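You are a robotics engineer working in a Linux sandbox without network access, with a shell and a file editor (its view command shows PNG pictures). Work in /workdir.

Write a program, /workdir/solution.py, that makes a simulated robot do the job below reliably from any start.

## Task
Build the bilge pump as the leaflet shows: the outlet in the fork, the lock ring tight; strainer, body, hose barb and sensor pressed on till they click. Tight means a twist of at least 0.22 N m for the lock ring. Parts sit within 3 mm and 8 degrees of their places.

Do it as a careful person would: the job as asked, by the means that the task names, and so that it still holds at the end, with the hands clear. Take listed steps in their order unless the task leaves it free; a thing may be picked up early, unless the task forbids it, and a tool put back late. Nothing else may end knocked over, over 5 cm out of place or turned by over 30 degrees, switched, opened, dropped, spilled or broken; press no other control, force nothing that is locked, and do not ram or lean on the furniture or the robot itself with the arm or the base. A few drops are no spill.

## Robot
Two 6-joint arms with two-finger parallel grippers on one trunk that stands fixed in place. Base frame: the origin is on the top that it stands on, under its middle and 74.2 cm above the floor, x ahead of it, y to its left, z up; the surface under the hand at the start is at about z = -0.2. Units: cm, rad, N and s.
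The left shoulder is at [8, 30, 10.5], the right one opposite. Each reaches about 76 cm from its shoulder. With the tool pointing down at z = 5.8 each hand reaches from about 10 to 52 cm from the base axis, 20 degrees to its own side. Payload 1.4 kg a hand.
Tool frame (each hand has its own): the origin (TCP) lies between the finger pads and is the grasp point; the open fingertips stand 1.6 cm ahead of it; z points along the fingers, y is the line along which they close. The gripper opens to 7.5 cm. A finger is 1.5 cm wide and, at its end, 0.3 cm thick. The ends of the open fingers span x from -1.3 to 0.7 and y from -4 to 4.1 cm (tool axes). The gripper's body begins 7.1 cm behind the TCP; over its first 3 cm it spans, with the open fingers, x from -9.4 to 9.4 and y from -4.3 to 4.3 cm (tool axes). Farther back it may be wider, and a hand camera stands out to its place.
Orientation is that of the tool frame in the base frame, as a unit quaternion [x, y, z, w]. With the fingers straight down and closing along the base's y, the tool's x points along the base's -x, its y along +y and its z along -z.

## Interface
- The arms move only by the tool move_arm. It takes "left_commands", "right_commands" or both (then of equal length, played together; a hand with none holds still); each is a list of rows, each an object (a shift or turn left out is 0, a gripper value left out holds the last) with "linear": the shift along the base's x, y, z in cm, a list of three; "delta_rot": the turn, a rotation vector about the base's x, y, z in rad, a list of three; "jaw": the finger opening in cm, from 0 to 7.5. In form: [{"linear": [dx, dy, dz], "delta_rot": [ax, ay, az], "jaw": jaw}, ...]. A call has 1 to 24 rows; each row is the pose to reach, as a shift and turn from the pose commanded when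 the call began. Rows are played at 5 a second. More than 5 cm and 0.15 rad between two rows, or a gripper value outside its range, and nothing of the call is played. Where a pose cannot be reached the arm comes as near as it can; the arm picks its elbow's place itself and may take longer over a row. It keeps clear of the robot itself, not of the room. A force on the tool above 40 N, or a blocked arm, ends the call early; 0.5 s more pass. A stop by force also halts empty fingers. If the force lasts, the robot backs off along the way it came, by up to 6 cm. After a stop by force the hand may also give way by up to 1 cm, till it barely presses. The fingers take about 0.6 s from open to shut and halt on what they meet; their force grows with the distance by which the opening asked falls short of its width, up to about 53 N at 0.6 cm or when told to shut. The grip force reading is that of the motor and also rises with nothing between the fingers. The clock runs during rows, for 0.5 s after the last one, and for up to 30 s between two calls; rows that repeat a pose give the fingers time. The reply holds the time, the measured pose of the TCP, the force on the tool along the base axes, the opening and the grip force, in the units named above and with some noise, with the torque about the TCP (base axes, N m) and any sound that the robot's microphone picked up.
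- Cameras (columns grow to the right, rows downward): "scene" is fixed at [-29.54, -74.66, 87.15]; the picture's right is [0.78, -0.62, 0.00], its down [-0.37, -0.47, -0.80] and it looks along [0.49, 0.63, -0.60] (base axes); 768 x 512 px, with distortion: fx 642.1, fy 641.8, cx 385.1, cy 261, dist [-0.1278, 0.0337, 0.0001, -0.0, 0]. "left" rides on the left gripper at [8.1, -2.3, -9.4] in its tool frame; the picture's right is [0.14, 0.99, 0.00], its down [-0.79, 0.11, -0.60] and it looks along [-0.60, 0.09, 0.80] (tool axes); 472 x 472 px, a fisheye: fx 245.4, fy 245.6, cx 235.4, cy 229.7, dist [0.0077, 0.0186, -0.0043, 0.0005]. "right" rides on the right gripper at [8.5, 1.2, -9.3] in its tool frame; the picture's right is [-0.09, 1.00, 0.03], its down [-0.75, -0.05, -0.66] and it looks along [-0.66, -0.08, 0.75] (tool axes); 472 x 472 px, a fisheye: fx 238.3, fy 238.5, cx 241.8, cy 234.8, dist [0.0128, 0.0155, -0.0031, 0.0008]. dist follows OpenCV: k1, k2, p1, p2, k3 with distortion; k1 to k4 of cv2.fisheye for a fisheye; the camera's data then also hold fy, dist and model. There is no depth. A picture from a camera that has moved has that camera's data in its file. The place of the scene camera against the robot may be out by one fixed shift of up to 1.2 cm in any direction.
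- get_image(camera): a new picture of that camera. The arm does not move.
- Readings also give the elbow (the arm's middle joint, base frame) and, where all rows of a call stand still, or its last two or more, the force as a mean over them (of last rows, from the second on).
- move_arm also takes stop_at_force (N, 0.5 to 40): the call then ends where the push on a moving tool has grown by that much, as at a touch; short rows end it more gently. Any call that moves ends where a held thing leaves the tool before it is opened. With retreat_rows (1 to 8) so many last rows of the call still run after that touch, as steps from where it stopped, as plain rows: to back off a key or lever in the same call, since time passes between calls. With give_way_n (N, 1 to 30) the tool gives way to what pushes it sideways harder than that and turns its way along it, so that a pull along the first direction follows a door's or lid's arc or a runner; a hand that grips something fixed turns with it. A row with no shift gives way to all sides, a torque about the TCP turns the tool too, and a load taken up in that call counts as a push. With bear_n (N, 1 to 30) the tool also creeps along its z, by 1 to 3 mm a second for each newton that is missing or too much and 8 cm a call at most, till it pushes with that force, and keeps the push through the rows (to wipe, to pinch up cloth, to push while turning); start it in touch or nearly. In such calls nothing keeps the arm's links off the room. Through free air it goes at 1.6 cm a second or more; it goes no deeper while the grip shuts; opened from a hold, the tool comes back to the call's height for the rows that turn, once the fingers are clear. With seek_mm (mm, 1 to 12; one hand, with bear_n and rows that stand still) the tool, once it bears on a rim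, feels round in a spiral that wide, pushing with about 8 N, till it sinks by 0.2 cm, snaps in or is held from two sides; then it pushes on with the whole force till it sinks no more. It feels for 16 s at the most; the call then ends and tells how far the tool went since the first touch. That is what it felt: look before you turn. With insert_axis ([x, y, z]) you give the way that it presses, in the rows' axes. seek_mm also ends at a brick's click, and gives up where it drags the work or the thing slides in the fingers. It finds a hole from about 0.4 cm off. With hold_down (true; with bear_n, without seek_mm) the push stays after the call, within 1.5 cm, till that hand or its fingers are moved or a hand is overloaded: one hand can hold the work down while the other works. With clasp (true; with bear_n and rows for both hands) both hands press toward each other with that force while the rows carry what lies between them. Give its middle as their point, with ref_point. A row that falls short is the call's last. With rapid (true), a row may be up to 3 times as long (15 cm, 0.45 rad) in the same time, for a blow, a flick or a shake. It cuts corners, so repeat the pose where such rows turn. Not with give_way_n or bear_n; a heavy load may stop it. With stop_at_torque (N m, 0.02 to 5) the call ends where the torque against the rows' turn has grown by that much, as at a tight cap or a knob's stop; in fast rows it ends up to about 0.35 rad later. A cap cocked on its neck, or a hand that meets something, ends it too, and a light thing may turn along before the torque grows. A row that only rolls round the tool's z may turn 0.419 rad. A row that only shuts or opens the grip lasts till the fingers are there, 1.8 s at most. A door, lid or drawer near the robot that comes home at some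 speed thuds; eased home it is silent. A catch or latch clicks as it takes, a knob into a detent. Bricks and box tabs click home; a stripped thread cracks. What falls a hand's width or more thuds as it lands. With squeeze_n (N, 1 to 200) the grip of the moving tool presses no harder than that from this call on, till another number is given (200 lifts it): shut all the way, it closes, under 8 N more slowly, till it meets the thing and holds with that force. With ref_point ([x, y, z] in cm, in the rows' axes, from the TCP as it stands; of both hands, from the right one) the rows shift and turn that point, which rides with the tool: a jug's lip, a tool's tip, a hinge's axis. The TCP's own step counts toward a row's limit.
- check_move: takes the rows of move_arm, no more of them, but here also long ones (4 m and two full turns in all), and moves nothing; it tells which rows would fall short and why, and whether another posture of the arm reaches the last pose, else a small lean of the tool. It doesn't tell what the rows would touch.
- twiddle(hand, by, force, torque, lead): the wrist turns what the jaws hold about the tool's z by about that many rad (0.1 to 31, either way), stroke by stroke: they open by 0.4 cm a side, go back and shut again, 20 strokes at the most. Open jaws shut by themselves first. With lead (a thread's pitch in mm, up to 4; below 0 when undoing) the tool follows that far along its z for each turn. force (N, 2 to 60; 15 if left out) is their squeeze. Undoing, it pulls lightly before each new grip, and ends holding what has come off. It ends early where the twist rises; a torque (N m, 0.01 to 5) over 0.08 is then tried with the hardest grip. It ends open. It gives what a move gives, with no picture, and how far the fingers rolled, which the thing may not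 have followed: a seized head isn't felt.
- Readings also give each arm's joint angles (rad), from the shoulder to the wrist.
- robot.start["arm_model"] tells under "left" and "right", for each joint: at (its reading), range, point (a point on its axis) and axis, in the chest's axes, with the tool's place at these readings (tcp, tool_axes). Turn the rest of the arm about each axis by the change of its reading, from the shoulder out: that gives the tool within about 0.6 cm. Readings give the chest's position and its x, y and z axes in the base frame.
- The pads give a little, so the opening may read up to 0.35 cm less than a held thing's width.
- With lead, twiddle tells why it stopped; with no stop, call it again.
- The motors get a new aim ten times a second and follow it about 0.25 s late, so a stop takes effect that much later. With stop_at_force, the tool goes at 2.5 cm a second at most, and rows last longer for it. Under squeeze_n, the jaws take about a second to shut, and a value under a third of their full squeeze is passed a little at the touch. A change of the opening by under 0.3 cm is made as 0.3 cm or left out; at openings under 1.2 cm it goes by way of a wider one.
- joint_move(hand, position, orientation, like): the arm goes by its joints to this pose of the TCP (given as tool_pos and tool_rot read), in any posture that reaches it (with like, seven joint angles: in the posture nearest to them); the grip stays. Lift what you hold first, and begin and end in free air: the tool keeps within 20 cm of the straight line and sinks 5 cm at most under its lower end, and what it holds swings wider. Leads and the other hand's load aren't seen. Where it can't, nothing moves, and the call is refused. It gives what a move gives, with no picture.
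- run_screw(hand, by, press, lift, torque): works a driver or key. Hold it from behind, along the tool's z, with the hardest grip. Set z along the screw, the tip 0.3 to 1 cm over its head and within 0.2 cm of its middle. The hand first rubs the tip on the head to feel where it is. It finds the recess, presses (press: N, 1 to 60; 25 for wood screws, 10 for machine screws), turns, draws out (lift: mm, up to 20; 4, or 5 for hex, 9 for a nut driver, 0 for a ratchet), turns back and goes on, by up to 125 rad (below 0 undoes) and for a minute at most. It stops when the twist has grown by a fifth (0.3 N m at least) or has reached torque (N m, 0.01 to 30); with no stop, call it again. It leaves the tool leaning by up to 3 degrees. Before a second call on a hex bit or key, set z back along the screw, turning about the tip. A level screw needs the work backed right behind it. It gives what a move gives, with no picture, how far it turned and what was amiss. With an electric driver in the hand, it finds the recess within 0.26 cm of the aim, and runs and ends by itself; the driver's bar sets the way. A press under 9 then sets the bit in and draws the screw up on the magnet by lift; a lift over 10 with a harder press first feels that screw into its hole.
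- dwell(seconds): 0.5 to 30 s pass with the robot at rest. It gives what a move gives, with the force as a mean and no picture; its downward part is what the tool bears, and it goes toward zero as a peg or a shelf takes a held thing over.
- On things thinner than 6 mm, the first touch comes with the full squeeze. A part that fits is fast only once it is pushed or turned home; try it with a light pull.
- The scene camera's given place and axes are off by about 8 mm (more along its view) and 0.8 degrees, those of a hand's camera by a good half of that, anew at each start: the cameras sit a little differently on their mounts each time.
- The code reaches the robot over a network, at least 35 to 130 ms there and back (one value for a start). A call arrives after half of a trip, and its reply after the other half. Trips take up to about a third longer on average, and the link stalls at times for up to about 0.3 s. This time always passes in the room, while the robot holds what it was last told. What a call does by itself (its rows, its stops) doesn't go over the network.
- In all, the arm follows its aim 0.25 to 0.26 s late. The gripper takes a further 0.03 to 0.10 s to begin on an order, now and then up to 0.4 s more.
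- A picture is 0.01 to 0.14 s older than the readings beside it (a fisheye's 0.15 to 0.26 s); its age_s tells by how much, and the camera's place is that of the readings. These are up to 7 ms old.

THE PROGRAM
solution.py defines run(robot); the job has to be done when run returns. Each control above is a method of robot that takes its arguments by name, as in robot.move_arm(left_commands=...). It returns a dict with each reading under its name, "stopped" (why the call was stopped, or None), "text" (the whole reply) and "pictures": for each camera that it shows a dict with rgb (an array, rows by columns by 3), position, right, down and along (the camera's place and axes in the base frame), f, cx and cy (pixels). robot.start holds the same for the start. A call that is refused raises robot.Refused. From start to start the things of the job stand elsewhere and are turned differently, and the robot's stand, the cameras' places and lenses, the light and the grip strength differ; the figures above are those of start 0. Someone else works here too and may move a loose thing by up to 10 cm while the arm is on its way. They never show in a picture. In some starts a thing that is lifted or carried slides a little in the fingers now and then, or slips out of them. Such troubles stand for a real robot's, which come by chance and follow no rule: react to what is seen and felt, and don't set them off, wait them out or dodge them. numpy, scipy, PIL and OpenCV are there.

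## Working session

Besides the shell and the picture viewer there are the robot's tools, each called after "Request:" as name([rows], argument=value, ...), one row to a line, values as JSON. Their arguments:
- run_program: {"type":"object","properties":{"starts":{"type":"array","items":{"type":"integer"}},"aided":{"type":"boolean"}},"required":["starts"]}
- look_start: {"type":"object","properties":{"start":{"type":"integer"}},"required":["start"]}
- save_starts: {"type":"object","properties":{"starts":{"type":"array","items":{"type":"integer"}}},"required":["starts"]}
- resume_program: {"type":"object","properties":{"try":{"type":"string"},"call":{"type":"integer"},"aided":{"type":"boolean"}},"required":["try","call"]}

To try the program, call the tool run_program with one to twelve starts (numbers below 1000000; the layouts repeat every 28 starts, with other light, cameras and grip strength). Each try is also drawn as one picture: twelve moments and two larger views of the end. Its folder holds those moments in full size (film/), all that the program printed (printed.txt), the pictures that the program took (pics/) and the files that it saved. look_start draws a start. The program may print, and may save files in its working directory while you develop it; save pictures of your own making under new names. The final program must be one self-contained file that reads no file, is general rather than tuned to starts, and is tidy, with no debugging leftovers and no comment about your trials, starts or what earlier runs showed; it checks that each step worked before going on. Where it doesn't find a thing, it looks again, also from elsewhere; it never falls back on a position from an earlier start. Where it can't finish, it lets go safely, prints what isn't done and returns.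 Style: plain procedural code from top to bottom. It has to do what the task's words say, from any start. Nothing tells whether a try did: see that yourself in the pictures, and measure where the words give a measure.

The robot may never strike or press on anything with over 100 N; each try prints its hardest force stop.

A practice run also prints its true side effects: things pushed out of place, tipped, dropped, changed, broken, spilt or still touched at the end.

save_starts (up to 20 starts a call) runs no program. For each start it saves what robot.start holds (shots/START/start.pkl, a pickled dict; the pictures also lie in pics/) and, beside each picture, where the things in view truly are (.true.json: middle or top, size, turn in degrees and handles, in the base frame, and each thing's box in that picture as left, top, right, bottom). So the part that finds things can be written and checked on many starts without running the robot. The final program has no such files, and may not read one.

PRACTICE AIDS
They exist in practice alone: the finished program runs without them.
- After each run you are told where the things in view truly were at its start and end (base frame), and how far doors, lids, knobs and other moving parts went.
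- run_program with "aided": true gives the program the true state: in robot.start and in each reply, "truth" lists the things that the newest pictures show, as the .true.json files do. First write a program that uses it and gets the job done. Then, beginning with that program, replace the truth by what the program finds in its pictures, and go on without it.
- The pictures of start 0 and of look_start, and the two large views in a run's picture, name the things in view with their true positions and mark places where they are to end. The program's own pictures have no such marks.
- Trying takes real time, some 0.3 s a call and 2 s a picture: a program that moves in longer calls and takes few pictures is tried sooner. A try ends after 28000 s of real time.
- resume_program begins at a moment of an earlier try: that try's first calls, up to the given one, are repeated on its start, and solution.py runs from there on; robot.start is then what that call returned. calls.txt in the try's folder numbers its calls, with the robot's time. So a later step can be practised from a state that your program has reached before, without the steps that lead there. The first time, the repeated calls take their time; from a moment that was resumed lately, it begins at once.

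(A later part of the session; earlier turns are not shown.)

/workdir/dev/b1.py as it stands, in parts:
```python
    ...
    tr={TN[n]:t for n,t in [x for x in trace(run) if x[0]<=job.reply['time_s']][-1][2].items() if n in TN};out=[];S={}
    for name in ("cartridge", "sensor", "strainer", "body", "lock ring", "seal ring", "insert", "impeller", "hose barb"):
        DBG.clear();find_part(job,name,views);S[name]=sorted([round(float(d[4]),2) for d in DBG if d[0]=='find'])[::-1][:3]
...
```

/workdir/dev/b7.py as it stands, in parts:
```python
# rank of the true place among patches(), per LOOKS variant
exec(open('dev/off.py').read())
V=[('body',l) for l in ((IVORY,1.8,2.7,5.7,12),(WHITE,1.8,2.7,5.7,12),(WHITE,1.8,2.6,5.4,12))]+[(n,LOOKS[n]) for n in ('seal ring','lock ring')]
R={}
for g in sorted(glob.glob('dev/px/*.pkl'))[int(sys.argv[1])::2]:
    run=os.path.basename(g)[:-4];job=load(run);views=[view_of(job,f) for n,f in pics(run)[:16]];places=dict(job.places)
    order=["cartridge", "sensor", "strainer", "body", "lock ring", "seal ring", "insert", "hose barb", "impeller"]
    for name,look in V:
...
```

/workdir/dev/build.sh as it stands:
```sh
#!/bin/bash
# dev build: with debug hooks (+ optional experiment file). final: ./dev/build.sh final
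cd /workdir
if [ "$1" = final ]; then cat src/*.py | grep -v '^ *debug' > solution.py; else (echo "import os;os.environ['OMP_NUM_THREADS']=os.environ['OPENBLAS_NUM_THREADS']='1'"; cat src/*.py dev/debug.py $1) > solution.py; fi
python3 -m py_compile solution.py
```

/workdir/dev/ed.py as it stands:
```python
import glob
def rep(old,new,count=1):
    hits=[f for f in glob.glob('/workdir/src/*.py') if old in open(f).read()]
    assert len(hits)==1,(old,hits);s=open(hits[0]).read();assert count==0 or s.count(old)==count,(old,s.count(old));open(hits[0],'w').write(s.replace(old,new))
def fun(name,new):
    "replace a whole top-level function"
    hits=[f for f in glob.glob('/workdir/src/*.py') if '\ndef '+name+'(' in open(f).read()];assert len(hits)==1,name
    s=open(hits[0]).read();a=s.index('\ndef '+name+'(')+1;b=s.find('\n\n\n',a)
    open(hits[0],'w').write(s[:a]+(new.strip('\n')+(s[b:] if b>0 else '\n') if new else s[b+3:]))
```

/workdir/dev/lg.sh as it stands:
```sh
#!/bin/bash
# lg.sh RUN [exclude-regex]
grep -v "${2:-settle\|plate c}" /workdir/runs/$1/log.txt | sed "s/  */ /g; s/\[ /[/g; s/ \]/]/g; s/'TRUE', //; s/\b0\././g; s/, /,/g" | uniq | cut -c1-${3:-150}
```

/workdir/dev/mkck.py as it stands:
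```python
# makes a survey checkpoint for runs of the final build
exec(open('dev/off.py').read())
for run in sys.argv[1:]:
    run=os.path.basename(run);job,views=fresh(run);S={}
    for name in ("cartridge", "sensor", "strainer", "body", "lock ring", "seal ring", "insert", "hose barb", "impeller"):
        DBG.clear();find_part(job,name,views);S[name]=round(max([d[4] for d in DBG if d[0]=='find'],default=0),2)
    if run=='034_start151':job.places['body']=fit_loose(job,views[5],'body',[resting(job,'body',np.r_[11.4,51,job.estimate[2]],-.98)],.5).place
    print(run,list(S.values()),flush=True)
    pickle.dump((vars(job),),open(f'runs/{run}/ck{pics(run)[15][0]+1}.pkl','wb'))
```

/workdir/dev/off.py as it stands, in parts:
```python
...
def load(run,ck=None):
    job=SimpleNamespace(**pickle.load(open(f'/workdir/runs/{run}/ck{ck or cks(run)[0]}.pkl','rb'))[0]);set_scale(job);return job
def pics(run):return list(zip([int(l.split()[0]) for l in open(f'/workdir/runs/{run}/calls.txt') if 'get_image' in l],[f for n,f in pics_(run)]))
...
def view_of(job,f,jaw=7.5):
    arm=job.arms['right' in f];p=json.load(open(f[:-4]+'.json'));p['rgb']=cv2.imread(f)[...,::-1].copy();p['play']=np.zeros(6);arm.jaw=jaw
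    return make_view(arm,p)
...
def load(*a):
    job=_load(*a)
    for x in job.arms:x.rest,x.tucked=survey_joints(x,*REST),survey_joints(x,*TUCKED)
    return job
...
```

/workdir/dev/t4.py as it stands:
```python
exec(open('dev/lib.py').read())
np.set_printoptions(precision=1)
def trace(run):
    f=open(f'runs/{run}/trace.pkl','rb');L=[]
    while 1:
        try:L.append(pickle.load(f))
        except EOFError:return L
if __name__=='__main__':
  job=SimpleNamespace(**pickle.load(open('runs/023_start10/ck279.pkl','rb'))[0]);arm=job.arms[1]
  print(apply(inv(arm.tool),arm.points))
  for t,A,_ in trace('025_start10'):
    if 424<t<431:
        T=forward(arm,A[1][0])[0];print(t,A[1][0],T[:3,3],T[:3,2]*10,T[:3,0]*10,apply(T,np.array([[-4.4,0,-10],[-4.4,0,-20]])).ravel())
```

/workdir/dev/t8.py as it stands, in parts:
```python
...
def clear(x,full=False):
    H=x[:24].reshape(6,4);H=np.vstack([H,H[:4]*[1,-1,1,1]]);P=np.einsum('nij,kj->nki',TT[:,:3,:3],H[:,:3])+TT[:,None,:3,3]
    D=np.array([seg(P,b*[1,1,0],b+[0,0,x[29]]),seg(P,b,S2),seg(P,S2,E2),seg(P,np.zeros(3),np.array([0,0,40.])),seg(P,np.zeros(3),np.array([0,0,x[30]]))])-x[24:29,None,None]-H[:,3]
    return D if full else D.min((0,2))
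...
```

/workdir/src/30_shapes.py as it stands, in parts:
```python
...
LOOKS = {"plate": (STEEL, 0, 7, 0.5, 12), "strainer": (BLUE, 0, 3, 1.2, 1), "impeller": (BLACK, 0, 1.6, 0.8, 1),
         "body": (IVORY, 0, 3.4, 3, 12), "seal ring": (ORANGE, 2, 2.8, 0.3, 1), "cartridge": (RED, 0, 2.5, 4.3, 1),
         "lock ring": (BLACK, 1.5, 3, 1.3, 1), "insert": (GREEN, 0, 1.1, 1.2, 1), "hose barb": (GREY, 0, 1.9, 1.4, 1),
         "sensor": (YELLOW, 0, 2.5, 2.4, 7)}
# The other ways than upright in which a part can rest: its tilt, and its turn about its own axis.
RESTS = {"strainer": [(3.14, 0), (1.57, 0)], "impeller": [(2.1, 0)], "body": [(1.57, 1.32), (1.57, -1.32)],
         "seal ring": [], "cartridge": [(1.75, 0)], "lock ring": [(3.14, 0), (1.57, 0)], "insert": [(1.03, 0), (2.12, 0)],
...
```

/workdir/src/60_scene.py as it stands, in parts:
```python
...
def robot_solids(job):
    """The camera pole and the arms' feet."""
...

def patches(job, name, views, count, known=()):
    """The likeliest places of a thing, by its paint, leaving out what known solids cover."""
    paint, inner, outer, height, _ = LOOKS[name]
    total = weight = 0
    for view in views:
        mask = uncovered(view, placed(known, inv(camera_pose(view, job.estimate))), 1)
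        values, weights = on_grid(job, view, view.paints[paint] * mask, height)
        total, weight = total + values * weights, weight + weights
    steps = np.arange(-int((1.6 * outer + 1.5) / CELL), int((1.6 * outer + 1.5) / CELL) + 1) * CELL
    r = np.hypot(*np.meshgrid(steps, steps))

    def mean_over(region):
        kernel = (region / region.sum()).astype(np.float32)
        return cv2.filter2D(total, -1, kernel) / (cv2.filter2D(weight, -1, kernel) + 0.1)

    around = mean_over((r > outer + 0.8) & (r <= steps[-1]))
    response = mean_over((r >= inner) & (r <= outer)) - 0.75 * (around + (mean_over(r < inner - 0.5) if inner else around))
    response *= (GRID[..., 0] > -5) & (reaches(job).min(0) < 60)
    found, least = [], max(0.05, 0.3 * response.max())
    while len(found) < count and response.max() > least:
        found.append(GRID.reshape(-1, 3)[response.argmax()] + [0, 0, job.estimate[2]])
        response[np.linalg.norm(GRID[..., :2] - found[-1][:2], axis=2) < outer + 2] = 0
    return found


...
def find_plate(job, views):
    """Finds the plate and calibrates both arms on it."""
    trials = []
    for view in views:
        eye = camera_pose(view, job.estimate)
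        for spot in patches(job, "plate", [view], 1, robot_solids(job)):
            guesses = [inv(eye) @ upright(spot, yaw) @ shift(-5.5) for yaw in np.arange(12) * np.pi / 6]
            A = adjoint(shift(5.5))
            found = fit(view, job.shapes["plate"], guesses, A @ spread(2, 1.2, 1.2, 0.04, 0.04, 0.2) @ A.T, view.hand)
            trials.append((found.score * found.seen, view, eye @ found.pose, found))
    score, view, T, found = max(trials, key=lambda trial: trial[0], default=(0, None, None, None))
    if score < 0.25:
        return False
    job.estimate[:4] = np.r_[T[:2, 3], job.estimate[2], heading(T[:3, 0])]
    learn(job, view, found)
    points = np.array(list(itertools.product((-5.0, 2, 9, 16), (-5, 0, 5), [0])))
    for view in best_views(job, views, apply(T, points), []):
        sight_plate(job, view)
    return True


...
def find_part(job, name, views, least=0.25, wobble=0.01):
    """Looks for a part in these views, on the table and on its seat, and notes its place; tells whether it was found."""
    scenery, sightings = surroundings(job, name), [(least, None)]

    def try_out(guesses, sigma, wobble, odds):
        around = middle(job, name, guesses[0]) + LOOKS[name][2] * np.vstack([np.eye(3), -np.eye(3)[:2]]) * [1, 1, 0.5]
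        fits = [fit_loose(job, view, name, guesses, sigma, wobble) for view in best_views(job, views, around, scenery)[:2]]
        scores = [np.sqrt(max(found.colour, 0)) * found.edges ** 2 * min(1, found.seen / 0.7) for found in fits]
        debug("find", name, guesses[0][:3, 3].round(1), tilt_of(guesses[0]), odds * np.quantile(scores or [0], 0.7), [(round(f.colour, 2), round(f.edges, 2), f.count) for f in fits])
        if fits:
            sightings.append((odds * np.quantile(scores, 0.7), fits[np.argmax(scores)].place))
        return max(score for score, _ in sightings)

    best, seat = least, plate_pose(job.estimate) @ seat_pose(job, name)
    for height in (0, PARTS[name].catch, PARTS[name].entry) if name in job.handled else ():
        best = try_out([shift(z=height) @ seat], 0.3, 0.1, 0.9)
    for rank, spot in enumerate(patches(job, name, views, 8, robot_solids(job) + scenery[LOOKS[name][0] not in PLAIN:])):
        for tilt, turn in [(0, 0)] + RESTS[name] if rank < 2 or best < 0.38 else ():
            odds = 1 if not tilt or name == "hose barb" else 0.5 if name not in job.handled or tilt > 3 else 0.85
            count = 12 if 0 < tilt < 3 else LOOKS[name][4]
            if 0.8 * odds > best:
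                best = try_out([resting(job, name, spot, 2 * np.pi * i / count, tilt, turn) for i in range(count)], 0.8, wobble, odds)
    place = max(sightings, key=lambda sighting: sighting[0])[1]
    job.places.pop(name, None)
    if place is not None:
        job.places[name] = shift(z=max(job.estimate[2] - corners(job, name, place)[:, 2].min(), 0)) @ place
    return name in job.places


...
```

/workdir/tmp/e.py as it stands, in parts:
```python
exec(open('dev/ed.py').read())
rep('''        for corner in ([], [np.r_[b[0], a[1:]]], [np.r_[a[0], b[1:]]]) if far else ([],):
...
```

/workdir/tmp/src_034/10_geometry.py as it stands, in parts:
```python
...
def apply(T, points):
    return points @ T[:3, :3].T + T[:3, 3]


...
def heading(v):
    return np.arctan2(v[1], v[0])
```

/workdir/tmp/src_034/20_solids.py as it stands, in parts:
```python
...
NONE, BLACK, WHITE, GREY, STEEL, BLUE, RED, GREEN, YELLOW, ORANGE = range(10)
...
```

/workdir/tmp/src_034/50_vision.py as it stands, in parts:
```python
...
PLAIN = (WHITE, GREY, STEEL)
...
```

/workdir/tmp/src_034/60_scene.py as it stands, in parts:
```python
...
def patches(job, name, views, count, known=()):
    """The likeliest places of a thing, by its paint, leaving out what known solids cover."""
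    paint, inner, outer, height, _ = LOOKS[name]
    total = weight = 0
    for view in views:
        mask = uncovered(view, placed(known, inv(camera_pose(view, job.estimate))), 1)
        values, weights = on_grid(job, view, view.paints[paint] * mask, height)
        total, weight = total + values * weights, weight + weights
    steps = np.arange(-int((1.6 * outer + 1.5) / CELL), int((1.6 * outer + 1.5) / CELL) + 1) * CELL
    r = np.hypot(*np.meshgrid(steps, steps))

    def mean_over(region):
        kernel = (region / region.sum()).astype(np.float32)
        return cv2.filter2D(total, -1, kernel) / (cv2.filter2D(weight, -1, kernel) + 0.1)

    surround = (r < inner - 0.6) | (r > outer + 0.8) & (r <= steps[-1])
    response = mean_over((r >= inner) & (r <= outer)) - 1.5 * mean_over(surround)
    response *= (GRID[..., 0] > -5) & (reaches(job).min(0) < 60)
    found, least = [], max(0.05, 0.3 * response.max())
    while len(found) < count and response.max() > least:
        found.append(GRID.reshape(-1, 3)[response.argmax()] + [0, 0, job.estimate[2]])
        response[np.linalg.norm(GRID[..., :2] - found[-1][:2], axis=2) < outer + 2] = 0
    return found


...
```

```bash
cd /workdir && cat > tmp/e1.py <<'EOF'
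exec(open('dev/ed.py').read())
rep('''    around = mean_over((r > outer + 0.8) & (r <= steps[-1]))
    response = mean_over((r >= inner) & (r <= outer)) - 0.75 * (around + (mean_over(r < inner - 0.5) if inner else around))
''','''    surround = (r < inner - 0.6) | (r > outer + 0.8) & (r <= steps[-1])
    response = mean_over((r >= inner) & (r <= outer)) - 1.5 * mean_over(surround)
''')
rep('''def patches(job, name, views, count, known=()):
    """The likeliest places of a thing, by its paint, leaving out what known solids cover."""
    paint, inner, outer, height, _ = LOOKS[name]
''','''def patches(job, looks, views, count, known):
    """The likeliest places of a thing with these looks, leaving out what known solids cover."""
    paint, inner, outer, height = looks[:4]
''')
rep('patches(job, "plate", [view]','patches(job, LOOKS["plate"], [view]')
rep('''    for rank, spot in enumerate(patches(job, name, views, 8, robot_solids(job) + scenery[LOOKS[name][0] not in PLAIN:])):
''','''    known = robot_solids(job) + scenery[LOOKS[name][0] not in PLAIN:]
    spots = patches(job, LOOKS[name], views, 8, known)
    if name == "body":
        spots[1:1] = patches(job, BODY_RIM, views, 4, known)
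    for rank, spot in enumerate(spots):
''')
rep('''         "sensor": (YELLOW, 0, 2.5, 2.4, 7)}
''','''         "sensor": (YELLOW, 0, 2.5, 2.4, 7)}
BODY_RIM = (IVORY, 1.4, 2.9, 5)  # it stays pale where the walls take on the table's colour
''')
EOF
python3 tmp/e1.py; cat > dev/b8.py <<'EOF'
# survey replay on all recorded runs: score of the right place, best wrong score. args: half [names]
exec(open('dev/off.py').read())
R={}
order=["cartridge", "sensor", "strainer", "body", "lock ring", "seal ring", "insert", "hose barb", "impeller"]
for g in sorted(glob.glob('dev/px/*.pkl'))[int(sys.argv[1])::2]:
    run=os.path.basename(g)[:-4];job=load(run);views=[view_of(job,f) for n,f in pics(run)[:16]];places=dict(job.places)
    for name in sys.argv[2:] or order:
        if name not in places:continue
        job.places={n:T for n,T in places.items() if order.index(n)<order.index(name)};DBG.clear();ok=find_part(job,name,views)
        S=[(d[4],np.linalg.norm(d[2][:2]-places[name][:2,3])<6) for d in DBG if d[0]=='find']
        e=np.linalg.norm(apply(job.places[name]-places[name],np.array([5.*(name=='body'),0,2]))) if ok else 99
        R.setdefault(name,[]).append((run,max([s for s,n in S if n],default=0),max([s for s,n in S if not n],default=0),e))
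pickle.dump(R,open(f'tmp/b8_{sys.argv[1]}.pkl','wb'))
EOF
cat > dev/b8.sh <<'EOF'
export OMP_NUM_THREADS=1; python3 dev/b8.py 0 "$@" & python3 dev/b8.py 1 "$@"; wait
python3 - <<'E'
import pickle,numpy as np
A,B=[pickle.load(open(f'tmp/b8_{i}.pkl','rb')) for i in (0,1)]
for k in A:
    v=A[k]+B[k];print(k,'right',np.quantile([x[1] for x in v],[0,.05,.2,.5]).round(2),'wrong',np.quantile([x[2] for x in v],[.9,1]).round(2),[(x[0],round(float(x[1]),2),round(float(x[3]),1)) for x in v if x[1]<.3 or x[3]>1])
E
EOF
bash dev/b8.sh
```

```text
cartridge right [0.43 0.48 0.55 0.61] wrong [0.04 0.05] []
sensor right [0.31 0.37 0.44 0.52] wrong [0.08 0.1 ] []
strainer right [0.38 0.45 0.49 0.55] wrong [0.03 0.07] []
body right [0.27 0.33 0.4  0.46] wrong [0.08 0.11] [('030_start6', 0.42, 4.8), ('031_start83', 0.27, 0.1)]
lock ring right [0.42 0.47 0.53 0.61] wrong [0.03 0.05] []
seal ring right [0.44 0.51 0.6  0.69] wrong [0.02 0.08] []
insert right [0.55 0.62 0.66 0.72] wrong [0.1  0.12] []
hose barb right [0.33 0.37 0.45 0.55] wrong [0.25 0.32] []
impeller right [0.39 0.47 0.57 0.67] wrong [0.07 0.09] []
```

```bash
cd /workdir && cat > tmp/a.py <<'EOF'
exec(open('dev/off.py').read())
A,B=[pickle.load(open(f'tmp/b8_{i}.pkl','rb')) for i in (0,1)]
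v=sorted(A['hose barb']+B['hose barb'],key=lambda x:x[1]/(x[2]+.01))[:5];print([(x[0],round(x[1],2),round(x[2],2)) for x in v])
for run,*_ in v[:2]:
    job=load(run);views=[view_of(job,f) for n,f in pics(run)[:16]];print({n:job.places[n][:2,3] for n in ('impeller','hose barb')});del job.places['impeller'];DBG.clear();find_part(job,'hose barb',views)
    for d in DBG:
        if d[4]>.12:print(d[2:])
job=load('030_start6');print(job.places['body'][:3,3],np.degrees(heading(job.places['body'][:,0])),trace('030_start6')[30][2]['pump body'])
views=[view_of(job,f) for n,f in pics('030_start6')[:16]];find_part(job,'body',views);print(job.places['body'][:3,3],np.degrees(heading(job.places['body'][:,0])))
EOF
OMP_NUM_THREADS=1 python3 tmp/a.py
```

```text
[('026_start21', 0.33, 0.3), ('030_start6', 0.44, 0.27), ('033_start118', 0.38, 0.23), ('034_start146', 0.35, 0.18), ('026_start12', 0.63, 0.32)]
{'impeller': array([9.04, 9.71]), 'hose barb': array([ 23.45, -16.87])}
(array([ 20. , -16.6,   1.5]), 1.795, 0.33311043346685487, [(0.79, 0.52, 100), (0.86, 0.63, 94)])
(array([ 9.2,  9.8, -0.2]), 0.0, 0.29720591650871603, [(0.58, 0.7, 86), (0.45, 0.42, 80)])
{'impeller': array([ 14.07, -18.21]), 'hose barb': array([ 37.88, -15.94])}
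(array([ 35.1, -15. ,   1.7]), 1.795, 0.4406889291370025, [(0.9, 0.67, 99), (0.93, 0.68, 73)])
(array([ 14. , -18.2,  -0.2]), 0.0, 0.26003189037669927, [(0.56, 0.65, 86), (0.38, 0.45, 86)])
[31.08  8.19 -0.31] -142.954199935066 ([31.5, 6.1, 2.1], -84.0, 0)
[30.91  8.25 -0.22] -83.57870181727476
```

```bash
cd /workdir && sed -i 's/"insert", "hose barb", "impeller"\]/"insert", "impeller", "hose barb"]/' dev/b8.py && bash dev/b8.sh impeller "hose barb"
```

```text
impeller right [0.39 0.47 0.57 0.67] wrong [0.1  0.17] []
hose barb right [0.34 0.37 0.46 0.55] wrong [0.11 0.17] []
```

```bash
cd /workdir && cat > tmp/e1.py <<'EOF'
exec(open('dev/ed.py').read())
rep('"insert", "hose barb", "impeller")','"insert", "impeller", "hose barb")')
EOF
python3 tmp/e1.py; rm -f dev/resume.txt; grep -n "resume" dev/debug.py | head -5; dev/build.sh
```

```text
27:def debug_resume(job):
29:    if job.robot.start.get('resumed'):
30:        d,DBG.calls=min((pickle.load(open('/workdir/runs/'+f+'.pkl','rb')) for f in open('/workdir/dev/resume.txt').read().split()),key=lambda c:abs(c[0]['reply']['time_s']-job.robot.start['resumed']));vars(job).update(d);set_scale(job)
36:    if robot.start.get('time_s',1)>0:robot.start=dict(pickle.load(open('/workdir/shots/0/start.pkl','rb')),resumed=robot.start['time_s'])
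```

Request:
run_program(starts=[151,152,153,154,155,156,157,158,159,160,161,162], aided=true)

```text
start 151: the program ran to its end; ended at 1907 s after 1633 calls; force stops 1, the hardest at 44 N; side effects: none; picture: runs/037_start151/film.png
truly, at the start (base frame, cm): impeller middle [30.1, 63.2, 1.0], turned -178.0 degrees; seal ring middle [40.8, 9.3, 0.1], turned -155.0 degrees; motor cartridge middle [21.0, 5.2, 2.8], turned -138.0 degrees; non-return insert middle [30.1, -4.8, 0.9], turned 74.0 degrees; strainer base middle [35.8, 51.8, 1.0], turned -54.0 degrees; pump body middle [12.1, 49.0, 2.6], turned -55.0 degrees; lock ring middle [21.7, 16.1, 0.7], turned -84.0 degrees; water level sensor middle [44.4, 40.7, 1.5], turned 131.0 degrees; red plug middle [34.1, -24.0, 0.6], turned -90.0 degrees; blue plug middle [32.2, -34.0, 0.6], turned -87.0 degrees; red lead middle [24.7, -16.5, 0.1]; leaflet middle [63.5, 34.1, 13.0], turned -81.0 degrees; red plug middle [36.1, -6.4, 0.6], turned -66.0 degrees
truly, at the end (base frame, cm): motor cartridge middle [45.1, 27.2, 2.5], turned -140.0 degrees; non-return insert middle [44.3, 23.7, 0.7], turned -146.0 degrees; strainer base middle [40.9, 32.3, 2.6], turned -140.0 degrees; pump body middle [41.3, 29.4, 3.8], turned -140.0 degrees; lock ring middle [44.3, 28.2, 2.6], turned -140.0 degrees; hose barb middle [22.4, 45.1, 1.9], turned 23.0 degrees; water level sensor middle [44.4, 40.7, 1.5], turned 131.0 degrees; blue plug middle [32.2, -34.0, 0.6], turned -87.0 degrees; red plug middle [34.1, -24.0, 0.6], turned -90.0 degrees; red lead middle [24.7, -16.5, 0.1]; leaflet middle [63.5, 34.1, 13.0], turned -81.0 degrees
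The lock ring: it does not go in
The hose barb: stopped in row 21 (left hand): the arm was blocked (arm near the robot's body); the commanded pose is now the measured one
The hose barb: stopped in row 2 (left hand): the force on the tool passed its limit at 44 N (the readings are from after the stop); the commanded pose is now the measured one
The hose barb: it does not go in
The hose barb: it does not go in
The hose barb: it does not go in
The hose barb: it does not go in
Stopped: the hose barb could not be fitted
Not fitted: hose barb, sensor
A part has popped off and has not clicked home again.

start 152: the program ran to its end; ended at 318 s after 228 calls; force stops 0; side effects: none; picture: runs/037_start152/film.png
truly, at the start (base frame, cm): impeller middle [14.7, 11.5, 0.4], turned -78.0 degrees; seal ring middle [14.9, 28.8, -0.5], turned -94.0 degrees; motor cartridge middle [11.6, 3.0, 2.2], turned 25.0 degrees; non-return insert middle [32.9, -17.5, 0.3], turned -89.0 degrees; strainer base middle [20.1, -9.7, 0.4], turned 84.0 degrees; pump body middle [29.2, 18.1, 2.0], turned 50.0 degrees; lock ring middle [48.9, -20.7, 0.2], turned -138.0 degrees; water level sensor middle [23.9, -19.1, 0.9], turned -135.0 degrees; red plug middle [27.3, -40.1, 0.0], turned -45.0 degrees; leaflet middle [54.1, 11.7, 13.1], turned -78.0 degrees; red plug middle [34.2, -48.3, 0.0], turned -77.0 degrees; red lead middle [21.1, -47.4, -0.5]; blue plug middle [30.6, -55.2, 0.0], turned -126.0 degrees
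truly, at the end (base frame, cm): seal ring middle [14.9, 28.8, -0.5], turned -94.0 degrees; motor cartridge middle [11.6, 3.0, 2.2], turned 25.0 degrees; non-return insert middle [32.9, -17.5, 0.3], turned -89.0 degrees; strainer base middle [26.2, 4.8, 1.0], turned 119.0 degrees; pump body middle [26.4, 2.8, 3.4], turned -85.0 degrees; lock ring middle [48.9, -20.7, 0.2], turned -138.0 degrees; hose barb middle [15.0, -21.4, 0.6], turned -135.0 degrees; water level sensor middle [23.9, -19.1, 0.9], turned -135.0 degrees; red lead middle [21.1, -47.4, -0.5]; red plug middle [27.3, -40.1, 0.0], turned -45.0 degrees; blue plug middle [30.6, -55.2, 0.0], turned -126.0 degrees; red plug middle [34.2, -48.3, 0.0], turned -77.0 degrees
The seal ring: the arm fell short
The seal ring: the arm fell short
The seal ring: the arm is blocked
The seal ring: there is no way to take it
The seal ring: there is no way to take it
The seal ring: there is no way to take it
The seal ring: there is no way to take it
Stopped: the seal ring could not be fitted
Not fitted: seal ring, cartridge, lock ring, insert, hose barb, sensor

start 153: the program ran to its end; ended at 667 s after 530 calls; force stops 0; side effects: none; picture: runs/037_start153/film.png
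truly, at the start (base frame, cm): impeller middle [41.4, -24.2, 1.0], turned -147.0 degrees; seal ring middle [21.7, -14.9, 0.0], turned 102.0 degrees; motor cartridge middle [26.6, -25.1, 2.9], turned 103.0 degrees; non-return insert middle [18.7, 8.0, 0.9], turned 22.0 degrees; strainer base middle [26.0, 28.1, 1.0], turned 30.0 degrees; pump body middle [38.8, 15.7, 2.7], turned 132.0 degrees; lock ring middle [46.9, 3.7, 0.7], turned 95.0 degrees; hose barb middle [23.6, -2.5, 1.2], turned -166.0 degrees; water level sensor middle [12.1, 1.8, 1.5], turned 1.0 degrees; red plug middle [41.9, -37.6, 0.5], turned -120.0 degrees; red lead middle [31.9, -41.9, 0.0]; red plug middle [42.6, -47.4, 0.5], turned -78.0 degrees; blue plug middle [40.3, -59.3, 0.5], turned -66.0 degrees; leaflet middle [66.3, -2.1, 12.5], turned -78.0 degrees
truly, at the end (base frame, cm): motor cartridge middle [33.7, 4.5, 8.6], turned 138.0 degrees; strainer base middle [33.6, 4.5, 1.6], turned -53.0 degrees; pump body middle [33.8, 2.4, 4.2], turned -85.0 degrees; lock ring middle [33.6, 4.5, 7.2], turned 18.0 degrees; hose barb middle [34.1, -1.1, 7.2], turned 8.0 degrees; water level sensor middle [34.9, -8.0, 2.1], turned -84.0 degrees; red lead middle [31.9, -41.9, 0.0]; red plug middle [42.6, -47.4, 0.5], turned -78.0 degrees; blue plug middle [40.3, -59.3, 0.5], turned -66.0 degrees; red plug middle [41.9, -37.6, 0.5], turned -120.0 degrees
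The pump is built.

start 154: the program ran to its end; ended at 683 s after 537 calls; force stops 0; side effects: none; picture: runs/037_start154/film.png
truly, at the start (base frame, cm): impeller middle [47.3, 1.1, 0.8], turned -66.0 degrees; seal ring middle [43.3, -5.4, -0.1], turned -132.0 degrees; motor cartridge middle [21.6, -14.9, 2.6], turned 135.0 degrees; non-return insert middle [52.7, -11.8, 0.7], turned -41.0 degrees; strainer base middle [36.1, -12.0, 0.8], turned -97.0 degrees; pump body middle [48.0, 36.5, 2.4], turned 22.0 degrees; lock ring middle [46.0, 13.2, 0.6], turned -91.0 degrees; hose barb middle [25.8, 3.4, 1.0], turned -147.0 degrees; water level sensor middle [26.1, 16.7, 1.3], turned 175.0 degrees; red plug middle [34.3, -29.3, 0.4], turned -101.0 degrees; red plug middle [38.7, -38.0, 0.4], turned -84.0 degrees; red lead middle [26.0, -34.1, -0.1]; blue plug middle [34.0, -52.5, 0.4], turned -70.0 degrees; leaflet middle [68.0, 12.9, 13.4], turned -89.0 degrees
truly, at the end (base frame, cm): motor cartridge middle [35.7, 13.6, 7.9], turned 178.0 degrees; strainer base middle [35.7, 13.6, 1.4], turned -84.0 degrees; pump body middle [35.6, 11.6, 3.8], turned -92.0 degrees; lock ring middle [35.7, 13.6, 6.6], turned -157.0 degrees; hose barb middle [35.5, 8.3, 6.6], turned 10.0 degrees; water level sensor middle [35.5, 1.8, 1.9], turned -92.0 degrees; blue plug middle [34.0, -52.5, 0.4], turned -70.0 degrees; red lead middle [26.0, -34.1, -0.1]; red plug middle [38.7, -38.0, 0.4], turned -84.0 degrees; red plug middle [34.3, -29.3, 0.4], turned -101.0 degrees
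The strainer: the arm is blocked
The pump is built.

start 155: the program ran to its end; ended at 620 s after 482 calls; force stops 0; side effects: none; picture: runs/037_start155/film.png
truly, at the start (base frame, cm): impeller middle [21.5, -10.7, 0.4], turned 27.0 degrees; seal ring middle [41.3, 11.7, -0.5], turned -157.0 degrees; motor cartridge middle [44.1, -2.8, 2.2], turned -105.0 degrees; non-return insert middle [13.6, -19.9, 0.3], turned -57.0 degrees; strainer base middle [23.1, -25.1, 0.4], turned 178.0 degrees; pump body middle [39.7, 24.6, 2.1], turned -91.0 degrees; lock ring middle [30.5, -17.5, 0.1], turned -169.0 degrees; hose barb middle [42.5, -18.0, 0.6], turned -129.0 degrees; red plug middle [36.0, -38.7, 0.0], turned -141.0 degrees; red lead middle [26.2, -40.3, -0.5]; red plug middle [31.9, -54.4, 0.0], turned -161.0 degrees; blue plug middle [30.2, -59.7, -0.1], turned -73.0 degrees; leaflet middle [63.0, -2.4, 13.0], turned -94.0 degrees
truly, at the end (base frame, cm): motor cartridge middle [31.7, 2.8, 7.7], turned -91.0 degrees; strainer base middle [31.7, 2.8, 1.0], turned -122.0 degrees; pump body middle [31.6, 0.7, 3.4], turned -91.0 degrees; lock ring middle [31.7, 2.8, 6.3], turned -136.0 degrees; hose barb middle [31.6, -2.6, 6.3], turned -11.0 degrees; water level sensor middle [31.6, -9.3, 1.5], turned -91.0 degrees; red plug middle [31.9, -54.4, 0.0], turned -161.0 degrees; red lead middle [26.2, -40.3, -0.5]; blue plug middle [30.2, -59.7, -0.1], turned -73.0 degrees; red plug middle [36.0, -38.7, 0.0], turned -141.0 degrees
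The pump is built.

start 156: the program ran to its end; ended at 623 s after 508 calls; force stops 0; side effects: none; picture: runs/037_start156/film.png
truly, at the start (base frame, cm): impeller middle [36.9, -9.6, 0.5], turned -4.0 degrees; seal ring middle [44.3, 28.6, -0.5], turned 138.0 degrees; motor cartridge middle [12.3, -12.0, 2.3], turned 38.0 degrees; non-return insert middle [48.8, 1.5, 0.4], turned -53.0 degrees; strainer base middle [31.1, 33.5, 0.5], turned 169.0 degrees; pump body middle [14.6, 7.5, 2.1], turned 171.0 degrees; lock ring middle [47.7, 12.4, 0.2], turned 89.0 degrees; hose barb middle [30.7, -22.9, 0.6], turned -23.0 degrees; water level sensor middle [47.9, -15.9, 0.9], turned -119.0 degrees; red plug middle [35.9, -34.4, 0.0], turned -73.0 degrees; red plug middle [35.9, -39.7, 0.0], turned -44.0 degrees; blue plug middle [38.0, -45.7, 0.0], turned -75.0 degrees; red lead middle [26.5, -41.6, -0.5]; leaflet middle [67.7, 7.3, 12.3], turned -90.0 degrees
truly, at the end (base frame, cm): motor cartridge middle [34.1, 13.3, 7.8], turned 33.0 degrees; strainer base middle [34.0, 13.3, 1.1], turned 79.0 degrees; pump body middle [34.0, 11.2, 3.5], turned -91.0 degrees; lock ring middle [34.1, 13.3, 6.5], turned 19.0 degrees; hose barb middle [34.0, 7.8, 6.5], turned -1.0 degrees; water level sensor middle [34.0, 1.0, 1.5], turned -90.0 degrees; red lead middle [26.5, -41.6, -0.5]; red plug middle [35.9, -39.7, 0.0], turned -44.0 degrees; blue plug middle [38.0, -45.7, 0.0], turned -75.0 degrees; red plug middle [35.9, -34.4, 0.0], turned -73.0 degrees
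The pump is built.

start 157: the program ran to its end; ended at 621 s after 467 calls; force stops 0; side effects: none; picture: runs/037_start157/film.png
truly, at the start (base frame, cm): impeller middle [26.6, -1.3, 0.3], turned -133.0 degrees; seal ring middle [46.8, 2.4, -0.6], turned -94.0 degrees; motor cartridge middle [21.7, 5.6, 2.2], turned -23.0 degrees; non-return insert middle [41.7, 8.1, 0.2], turned -166.0 degrees; strainer base middle [24.3, -19.3, 0.3], turned -82.0 degrees; pump body middle [40.0, 28.1, 2.0], turned -162.0 degrees; lock ring middle [21.0, 27.9, 0.1], turned -179.0 degrees; hose barb middle [15.3, -4.0, 0.5], turned -132.0 degrees; water level sensor middle [45.8, 20.0, 0.8], turned 26.0 degrees; red plug middle [42.9, -31.2, -0.1], turned -93.0 degrees; red plug middle [39.4, -39.0, -0.1], turned -67.0 degrees; red lead middle [30.8, -36.2, -0.6]; blue plug middle [38.3, -48.0, -0.1], turned -55.0 degrees; leaflet middle [63.7, 18.8, 11.4], turned -85.0 degrees
truly, at the end (base frame, cm): motor cartridge middle [34.5, 11.8, 7.5], turned -3.0 degrees; strainer base middle [34.5, 11.8, 0.9], turned -47.0 degrees; pump body middle [34.7, 9.8, 3.3], turned -85.0 degrees; lock ring middle [34.5, 11.8, 6.2], turned 4.0 degrees; hose barb middle [35.0, 6.5, 6.2], turned -11.0 degrees; water level sensor middle [35.7, -0.1, 1.4], turned 96.0 degrees; red lead middle [30.8, -36.2, -0.6]; blue plug middle [38.3, -48.0, -0.1], turned -55.0 degrees; red plug middle [39.4, -39.0, -0.1], turned -67.0 degrees; red plug middle [42.9, -31.2, -0.1], turned -93.0 degrees
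The pump is built.

start 158: the program ran to its end; ended at 680 s after 532 calls; force stops 0; side effects: none; picture: runs/037_start158/film.png
truly, at the start (base frame, cm): impeller middle [42.7, -34.9, 0.4], turned 81.0 degrees; seal ring middle [36.4, -25.0, -0.5], turned -67.0 degrees; motor cartridge middle [36.7, 5.0, 2.2], turned -120.0 degrees; non-return insert middle [20.6, -8.0, 0.3], turned -88.0 degrees; strainer base middle [9.4, -6.9, 0.4], turned -61.0 degrees; pump body middle [32.8, 12.2, 2.0], turned 16.0 degrees; lock ring middle [17.8, -0.6, 0.2], turned -175.0 degrees; hose barb middle [39.4, -12.0, 0.6], turned -14.0 degrees; water level sensor middle [22.9, -24.5, 0.9], turned 76.0 degrees; red plug middle [33.0, -38.4, 0.0], turned -70.0 degrees; red plug middle [40.3, -52.9, 0.0], turned -59.0 degrees; red lead middle [27.2, -50.3, -0.5]; leaflet middle [56.6, 7.1, 13.5], turned -87.0 degrees; blue plug middle [31.2, -61.4, 0.0], turned -90.0 degrees
truly, at the end (base frame, cm): motor cartridge middle [28.5, 1.3, 7.4], turned -135.0 degrees; strainer base middle [28.5, 1.4, 1.0], turned -40.0 degrees; pump body middle [28.7, -0.6, 3.3], turned -85.0 degrees; lock ring middle [28.5, 1.3, 6.1], turned -57.0 degrees; hose barb middle [28.9, -3.8, 6.1], turned 13.0 degrees; water level sensor middle [29.7, -10.2, 1.5], turned 97.0 degrees; red lead middle [27.2, -50.3, -0.5]; red plug middle [33.0, -38.4, 0.0], turned -70.0 degrees; blue plug middle [31.2, -61.4, 0.0], turned -90.0 degrees; red plug middle [40.3, -52.9, 0.0], turned -59.0 degrees
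The strainer: it is no longer where it was
The strainer: it has moved
The body: stopped in row 3 (left hand): the held thing left the tool; the commanded pose is now the measured one
The pump is built.

start 159: the program ran to its end; ended at 592 s after 465 calls; force stops 0; side effects: none; picture: runs/037_start159/film.png
truly, at the start (base frame, cm): impeller middle [17.4, -5.9, 1.1], turned 27.0 degrees; seal ring middle [14.7, 22.8, 0.1], turned 25.0 degrees; motor cartridge middle [28.4, -18.3, 2.9], turned -130.0 degrees; non-return insert middle [42.3, -26.1, 1.0], turned -36.0 degrees; strainer base middle [34.2, 19.7, 1.1], turned -155.0 degrees; pump body middle [23.8, 7.6, 2.7], turned -59.0 degrees; lock ring middle [53.2, 5.7, 0.8], turned -173.0 degrees; hose barb middle [25.3, -5.4, 1.2], turned 70.0 degrees; water level sensor middle [52.0, -17.1, 1.5], turned 43.0 degrees; red plug middle [39.2, -35.6, 0.6], turned -125.0 degrees; red lead middle [26.3, -39.3, 0.1]; red plug middle [33.9, -47.6, 0.6], turned -91.0 degrees; blue plug middle [30.4, -55.1, 0.6], turned -145.0 degrees; leaflet middle [68.9, -0.7, 13.4], turned -92.0 degrees
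truly, at the end (base frame, cm): motor cartridge middle [36.1, 4.6, 8.1], turned -122.0 degrees; strainer base middle [36.1, 4.6, 1.6], turned 144.0 degrees; pump body middle [36.0, 2.6, 4.0], turned -92.0 degrees; lock ring middle [36.1, 4.6, 6.8], turned -131.0 degrees; hose barb middle [35.9, -0.7, 6.8], turned -134.0 degrees; water level sensor middle [35.8, -7.2, 2.1], turned 89.0 degrees; blue plug middle [30.4, -55.1, 0.6], turned -145.0 degrees; red plug middle [33.9, -47.6, 0.6], turned -91.0 degrees; red lead middle [26.3, -39.3, 0.1]; red plug middle [39.2, -35.6, 0.6], turned -125.0 degrees
The body: it is no longer where it was
The pump is built.

start 160: the program ran to its end; ended at 627 s after 498 calls; force stops 0; side effects: none; picture: runs/037_start160/film.png
truly, at the start (base frame, cm): impeller middle [21.0, 37.7, 1.2], turned -171.0 degrees; seal ring middle [43.8, 44.2, 0.2], turned -174.0 degrees; motor cartridge middle [25.9, 22.7, 3.1], turned -136.0 degrees; non-return insert middle [25.6, 0.5, 1.1], turned 135.0 degrees; strainer base middle [32.5, 47.3, 1.2], turned -69.0 degrees; pump body middle [41.8, 27.5, 2.9], turned 120.0 degrees; lock ring middle [40.8, 8.2, 0.9], turned 139.0 degrees; hose barb middle [32.7, -2.8, 1.4], turned -26.0 degrees; water level sensor middle [14.4, -3.2, 1.7], turned -138.0 degrees; red plug middle [34.0, -17.0, 0.7], turned -95.0 degrees; red plug middle [30.4, -29.5, 0.7], turned -114.0 degrees; red lead middle [22.0, -20.0, 0.2]; blue plug middle [24.1, -33.4, 0.7], turned -140.0 degrees; leaflet middle [63.4, 15.9, 12.5], turned -90.0 degrees
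truly, at the end (base frame, cm): motor cartridge middle [35.3, 28.3, 8.6], turned -131.0 degrees; strainer base middle [35.3, 28.3, 1.8], turned -108.0 degrees; pump body middle [35.0, 26.3, 4.3], turned -98.0 degrees; lock ring middle [35.3, 28.3, 7.2], turned -14.0 degrees; hose barb middle [34.6, 22.9, 7.2], turned 18.0 degrees; water level sensor middle [33.8, 16.1, 2.3], turned -97.0 degrees; blue plug middle [24.1, -33.4, 0.7], turned -140.0 degrees; red plug middle [30.4, -29.5, 0.7], turned -114.0 degrees; red lead middle [22.0, -20.0, 0.2]; red plug middle [34.0, -17.0, 0.7], turned -95.0 degrees
The pump is built.

start 161: the program ran to its end; ended at 597 s after 461 calls; force stops 0; side effects: none; picture: runs/037_start161/film.png
truly, at the start (base frame, cm): impeller middle [8.8, 9.7, 1.2], turned 0.0 degrees; seal ring middle [37.0, -13.2, 0.2], turned 176.0 degrees; motor cartridge middle [14.3, 4.6, 2.9], turned -99.0 degrees; non-return insert middle [0.6, -15.4, 1.1], turned -157.0 degrees; strainer base middle [25.3, 32.3, 1.2], turned -95.0 degrees; pump body middle [21.3, 19.9, 2.7], turned -91.0 degrees; lock ring middle [44.9, -21.8, 0.9], turned -2.0 degrees; hose barb middle [21.0, -16.4, 1.3], turned 163.0 degrees; water level sensor middle [27.7, -20.6, 1.6], turned -170.0 degrees; red plug middle [28.0, -32.6, 0.7], turned -63.0 degrees; red plug middle [36.1, -51.2, 0.7], turned -98.0 degrees; leaflet middle [55.4, 8.9, 13.6], turned -84.0 degrees; red lead middle [22.1, -44.4, 0.2]; blue plug middle [35.5, -58.5, 0.7], turned -61.0 degrees
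truly, at the end (base frame, cm): motor cartridge middle [24.6, 6.5, 8.1], turned -82.0 degrees; strainer base middle [24.6, 6.5, 1.7], turned 165.0 degrees; pump body middle [24.8, 4.5, 4.1], turned -84.0 degrees; lock ring middle [24.6, 6.5, 6.8], turned 103.0 degrees; hose barb middle [25.1, 1.3, 6.9], turned 63.0 degrees; water level sensor middle [25.9, -5.1, 2.2], turned 97.0 degrees; red lead middle [22.1, -44.4, 0.2]; red plug middle [36.1, -51.2, 0.7], turned -98.0 degrees; blue plug middle [35.5, -58.5, 0.7], turned -61.0 degrees; red plug middle [28.0, -32.6, 0.7], turned -63.0 degrees
The pump is built.

start 162: the program ran to its end; ended at 670 s after 536 calls; force stops 0; side effects: none; picture: runs/037_start162/film.png
truly, at the start (base frame, cm): impeller middle [25.6, 21.2, 0.5], turned 84.0 degrees; seal ring middle [15.5, -3.3, -0.5], turned -153.0 degrees; motor cartridge middle [24.9, -6.1, 2.4], turned 64.0 degrees; non-return insert middle [42.0, 0.5, 0.4], turned 124.0 degrees; strainer base middle [43.0, 8.6, 0.5], turned 119.0 degrees; pump body middle [44.0, 22.3, 2.2], turned 147.0 degrees; lock ring middle [32.0, -18.7, 0.2], turned 80.0 degrees; hose barb middle [23.1, -29.3, 0.6], turned 108.0 degrees; water level sensor middle [15.3, 15.8, 1.0], turned 8.0 degrees; red plug middle [35.8, -31.6, 0.0], turned -38.0 degrees; red plug middle [40.9, -46.1, 0.0], turned -41.0 degrees; red lead middle [30.8, -46.0, -0.5]; leaflet middle [66.3, -10.1, 12.0], turned -88.0 degrees; blue plug middle [38.2, -61.1, 0.0], turned -35.0 degrees
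truly, at the end (base frame, cm): motor cartridge middle [32.4, 6.4, 7.9], turned 82.0 degrees; strainer base middle [32.4, 6.4, 1.1], turned 92.0 degrees; pump body middle [32.5, 4.4, 3.6], turned -87.0 degrees; lock ring middle [32.4, 6.4, 6.5], turned -157.0 degrees; hose barb middle [32.7, 0.9, 6.5], turned -140.0 degrees; water level sensor middle [33.2, -5.8, 1.6], turned -86.0 degrees; red lead middle [30.8, -46.0, -0.5]; red plug middle [40.9, -46.1, 0.0], turned -41.0 degrees; blue plug middle [38.2, -61.1, 0.0], turned -35.0 degrees; red plug middle [35.8, -31.6, 0.0], turned -38.0 degrees
The pump is built.
```

```bash
cd /workdir; dev/lg.sh 037_start151 "settle\|plate c\|find \|turn " 230 | awk '/CHECKPOINT.*lock ring/{f=1} f' | grep -v " gap \|stir" | head -70
```

```text
304 CHECKPOINT 234 lock ring cpu 34
304 ===== lock ring left 1.11 [21.966 16.164 -.306] None
308 #38 part lock ring c0.73 e0.77 n215 [-.019 -.082 -.035] .038 .009
311 #39 part lock ring c0.78 e0.74 n247 [.035 .01 .021] .053 .01
318 gripped lock ring 5.45 5.535 58.2 ([21.8,16.1,.7],[-.2,1.7],-84.0,0)
323 #40 held lock ring c0.49 e0.70 n258 [.045 -.038 -.044 -.002 .001 -.] 5.45 
323 offset [.356 -.36 6.738] ([32.6,32.5,13.5],[12.5,14.5],-143.0,1)
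324 #42 held lock ring c0.47 e0.72 n257 [.056 -.038 -.045 -.005 -.002 -.] 5.45 
324 offset [.188 -.283 5.604] ([32.7,32.7,12.4],[11.4,13.3],-143.0,1)
337 #44 held lock ring c0.46 e0.72 n259 [.032 -.01 -.009 -.003 .001 -.] 5.45 
337 offset [-.02 -.14 5.64] ([32.8,32.9,12.3],[11.4,13.3],-143.0,1)
349 #46 held lock ring c0.44 e0.73 n257 [.059 -.039 -.05 -.003 -.002 -.] 5.45 
349 offset [.041 -.278 5.825] ([32.7,32.8,12.5],[11.5,13.5],-144.0,1)
360 #48 held lock ring c0.45 e0.70 n259 [.044 -.015 -.021 -.002 .001 -.] 5.45 
360 offset [.031 -.17 5.895] ([32.8,32.8,12.6],[11.6,13.6],-144.0,1)
369 #50 held lock ring c0.46 e0.73 n258 [.05 -.031 -.038 -.002 -. -.] 5.45 
369 offset [-.118 -.294 5.678] ([32.7,33.0,12.4],[11.4,13.4],-144.0,1)
381 #52 held lock ring c0.45 e0.72 n258 [.05 -.031 -.036 -.001 -. -.] 5.45 
381 offset [.009 -.148 5.794] ([32.8,32.8,12.5],[11.5,13.5],-144.0,1)
394 #54 held lock ring c0.48 e0.72 n257 [.064 -.051 -.061 -.001 -.003 .] 5.45 
394 offset [.02 -.469 5.594] ([32.5,32.9,12.4],[11.4,13.4],-144.0,1)
404 #56 held lock ring c0.45 e0.73 n258 [.052 -.035 -.044 .001 .001 .] 5.45 
404 offset [.091 -.187 5.89] ([32.8,32.8,12.6],[11.6,13.7],-144.0,1)
412 SETBACK lock ring it does not go in
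418 #58 held lock ring c0.76 e0.71 n259 [.042 -.01 -.011 .002 .002 -.] 5.45 
427 CHECKPOINT 344 lock ring cpu 42
427 ===== lock ring left 1.106 [23.2 45.4 -.372] None
430 #59 part lock ring c0.58 e0.69 n219 [-.208 -.141 .074] .065 .002
433 #60 part lock ring c0.59 e0.68 n244 [.033 -.007 -.039] .022 .002
441 gripped lock ring 5.45 5.536 57.9 ([22.5,45.3,.8],[-.2,1.7],6.0,0)
448 #61 held lock ring c0.50 e0.70 n258 [.101 -.086 .022 -.004 -.005 .] 5.45 
448 offset [.139 -.193 6.612] ([32.8,32.7,13.4],[12.4,14.3],-143.0,1)
450 #63 held lock ring c0.46 e0.72 n259 [.111 -.086 .027 -.004 -.009 .] 5.45 
450 offset [.155 -.211 5.615] ([32.8,32.7,12.4],[11.4,13.3],-143.0,0)
464 #65 held lock ring c0.43 e0.72 n259 [.108 -.08 .029 -.005 -.011 .] 5.45 
464 offset [-.15 -.213 5.791] ([32.7,33.0,12.5],[11.5,13.5],-143.0,1)
476 #67 held lock ring c0.45 e0.73 n260 [.11 -.081 .028 -.005 -.011 .] 5.45 
476 offset [-.081 -.19 5.702] ([32.8,32.9,12.4],[11.5,13.4],-143.0,1)
485 #69 held lock ring c0.49 e0.72 n257 [.119 -.1 .011 -.005 -.01 .] 5.45 
485 offset [.084 -.362 5.606] ([32.6,32.8,12.4],[11.4,13.4],-144.0,1)
495 #71 held lock ring c0.47 e0.72 n258 [.11 -.087 .023 -.004 -.012 .] 5.45 
495 offset [-.172 -.433 5.939] ([32.5,33.1,12.6],[11.6,13.6],-143.0,1)
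508 #73 held lock ring c0.44 e0.73 n260 [.103 -.077 .036 -.004 -.009 .] 5.45 
508 offset [-.019 -.13 5.835] ([32.8,33.0,12.6],[11.6,13.6],-143.0,1)
518 #75 held lock ring c0.47 e0.74 n258 [.12 -.092 .014 -.005 -.013 .] 5.45 
518 offset [-.125 -.417 5.562] ([32.6,33.0,12.3],[11.3,13.3],-144.0,1)
651 #77 seated lock ring c0.54 e0.78 n130 [.032 .016 -.029 -.004 -.014 -.] ([33.1,32.8,6.7],[5.8,7.6],-38.0,0)
652 CHECKPOINT 524 insert cpu 51
652 ===== insert left .667 [30.259 -4.954 -.315] None
656 find_aim [-.004 .002 -.001 -.005 -. .001]
660 #78 part insert c0.89 e0.80 n57 [-.043 .025 -.068] -.021 .0
663 #79 part insert c0.89 e0.81 n71 [-.113 -.06 -.007] -.028 .001
676 gripped insert .92 1.089 7.8 ([30.1,-4.9,1.0],[-.2,2.1],73.0,1)
681 #80 held insert c0.83 e0.80 n51 [.047 -.049 .073 -.002 -.002 -.] .92 
681 offset [-.146 -.266 2.197] ([32.9,27.8,8.2],[7.1,9.4],134.0,1)
682 #82 held insert c0.86 e0.75 n51 [.046 -.045 .077 -.004 -.002 -.001] .92 
682 offset [-.121 -.295 1.395] ([32.8,27.7,7.5],[6.3,8.6],134.0,1)
691 #84 held insert c0.85 e0.78 n51 [.042 -.044 .08 -.006 -.003 -.001] .92 
691 offset [-.076 -.111 1.03] ([33.0,27.7,7.1],[6.0,8.3],134.0,2)
695 #86 held insert c0.86 e0.78 n50 [.045 -.048 .089 -.008 -.005 -.001] .92 
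695 offset [-.123 -.132 1.354] ([33.0,27.7,7.4],[6.3,8.6],134.0,2)
704 #88 seated insert c0.88 e0.81 n52 [. -.007 -.082 -.004 . .] ([33.2,27.7,6.0],[4.9,7.1],134.0,0)
706 CHECKPOINT 574 hose barb cpu 55
706 ===== hose barb left 3.708 [21.056 25.191 1.496] (array([16.098,-2.476]),.3000000000000001)
716 >> [('stopped',"stopped in row 21 (left hand): the arm was blocked (arm near the robot's body); the commanded pose is now the measured one"),('stopped in row 21 (left hand)',"the arm was blocked (arm near the robot's body); th
716 SETBACK hose barb stopped in row 21 (left hand): the arm was blocked (arm near the robot's body); the commanded pose is now the measured one
717 CHECKPOINT 578 hose barb cpu 60
717 unreachable [20.133 28.666 1.713] [-.462 -.108 2.496 1.185 .851 -1.795] left hand would fall short: row 6,7,8,9,10,11,12,13,14,15,16,17 (row 6: the arm would meet the robot's body; short by .2 cm and .192 rad; another posture 
717 ===== hose barb left 5.807 [21.056 25.191 1.496] (array([16.4 ,-2.166]),.42000000000000004)
728 find_aim [-.001 -.006 .026 -.004 -. -.005]
```

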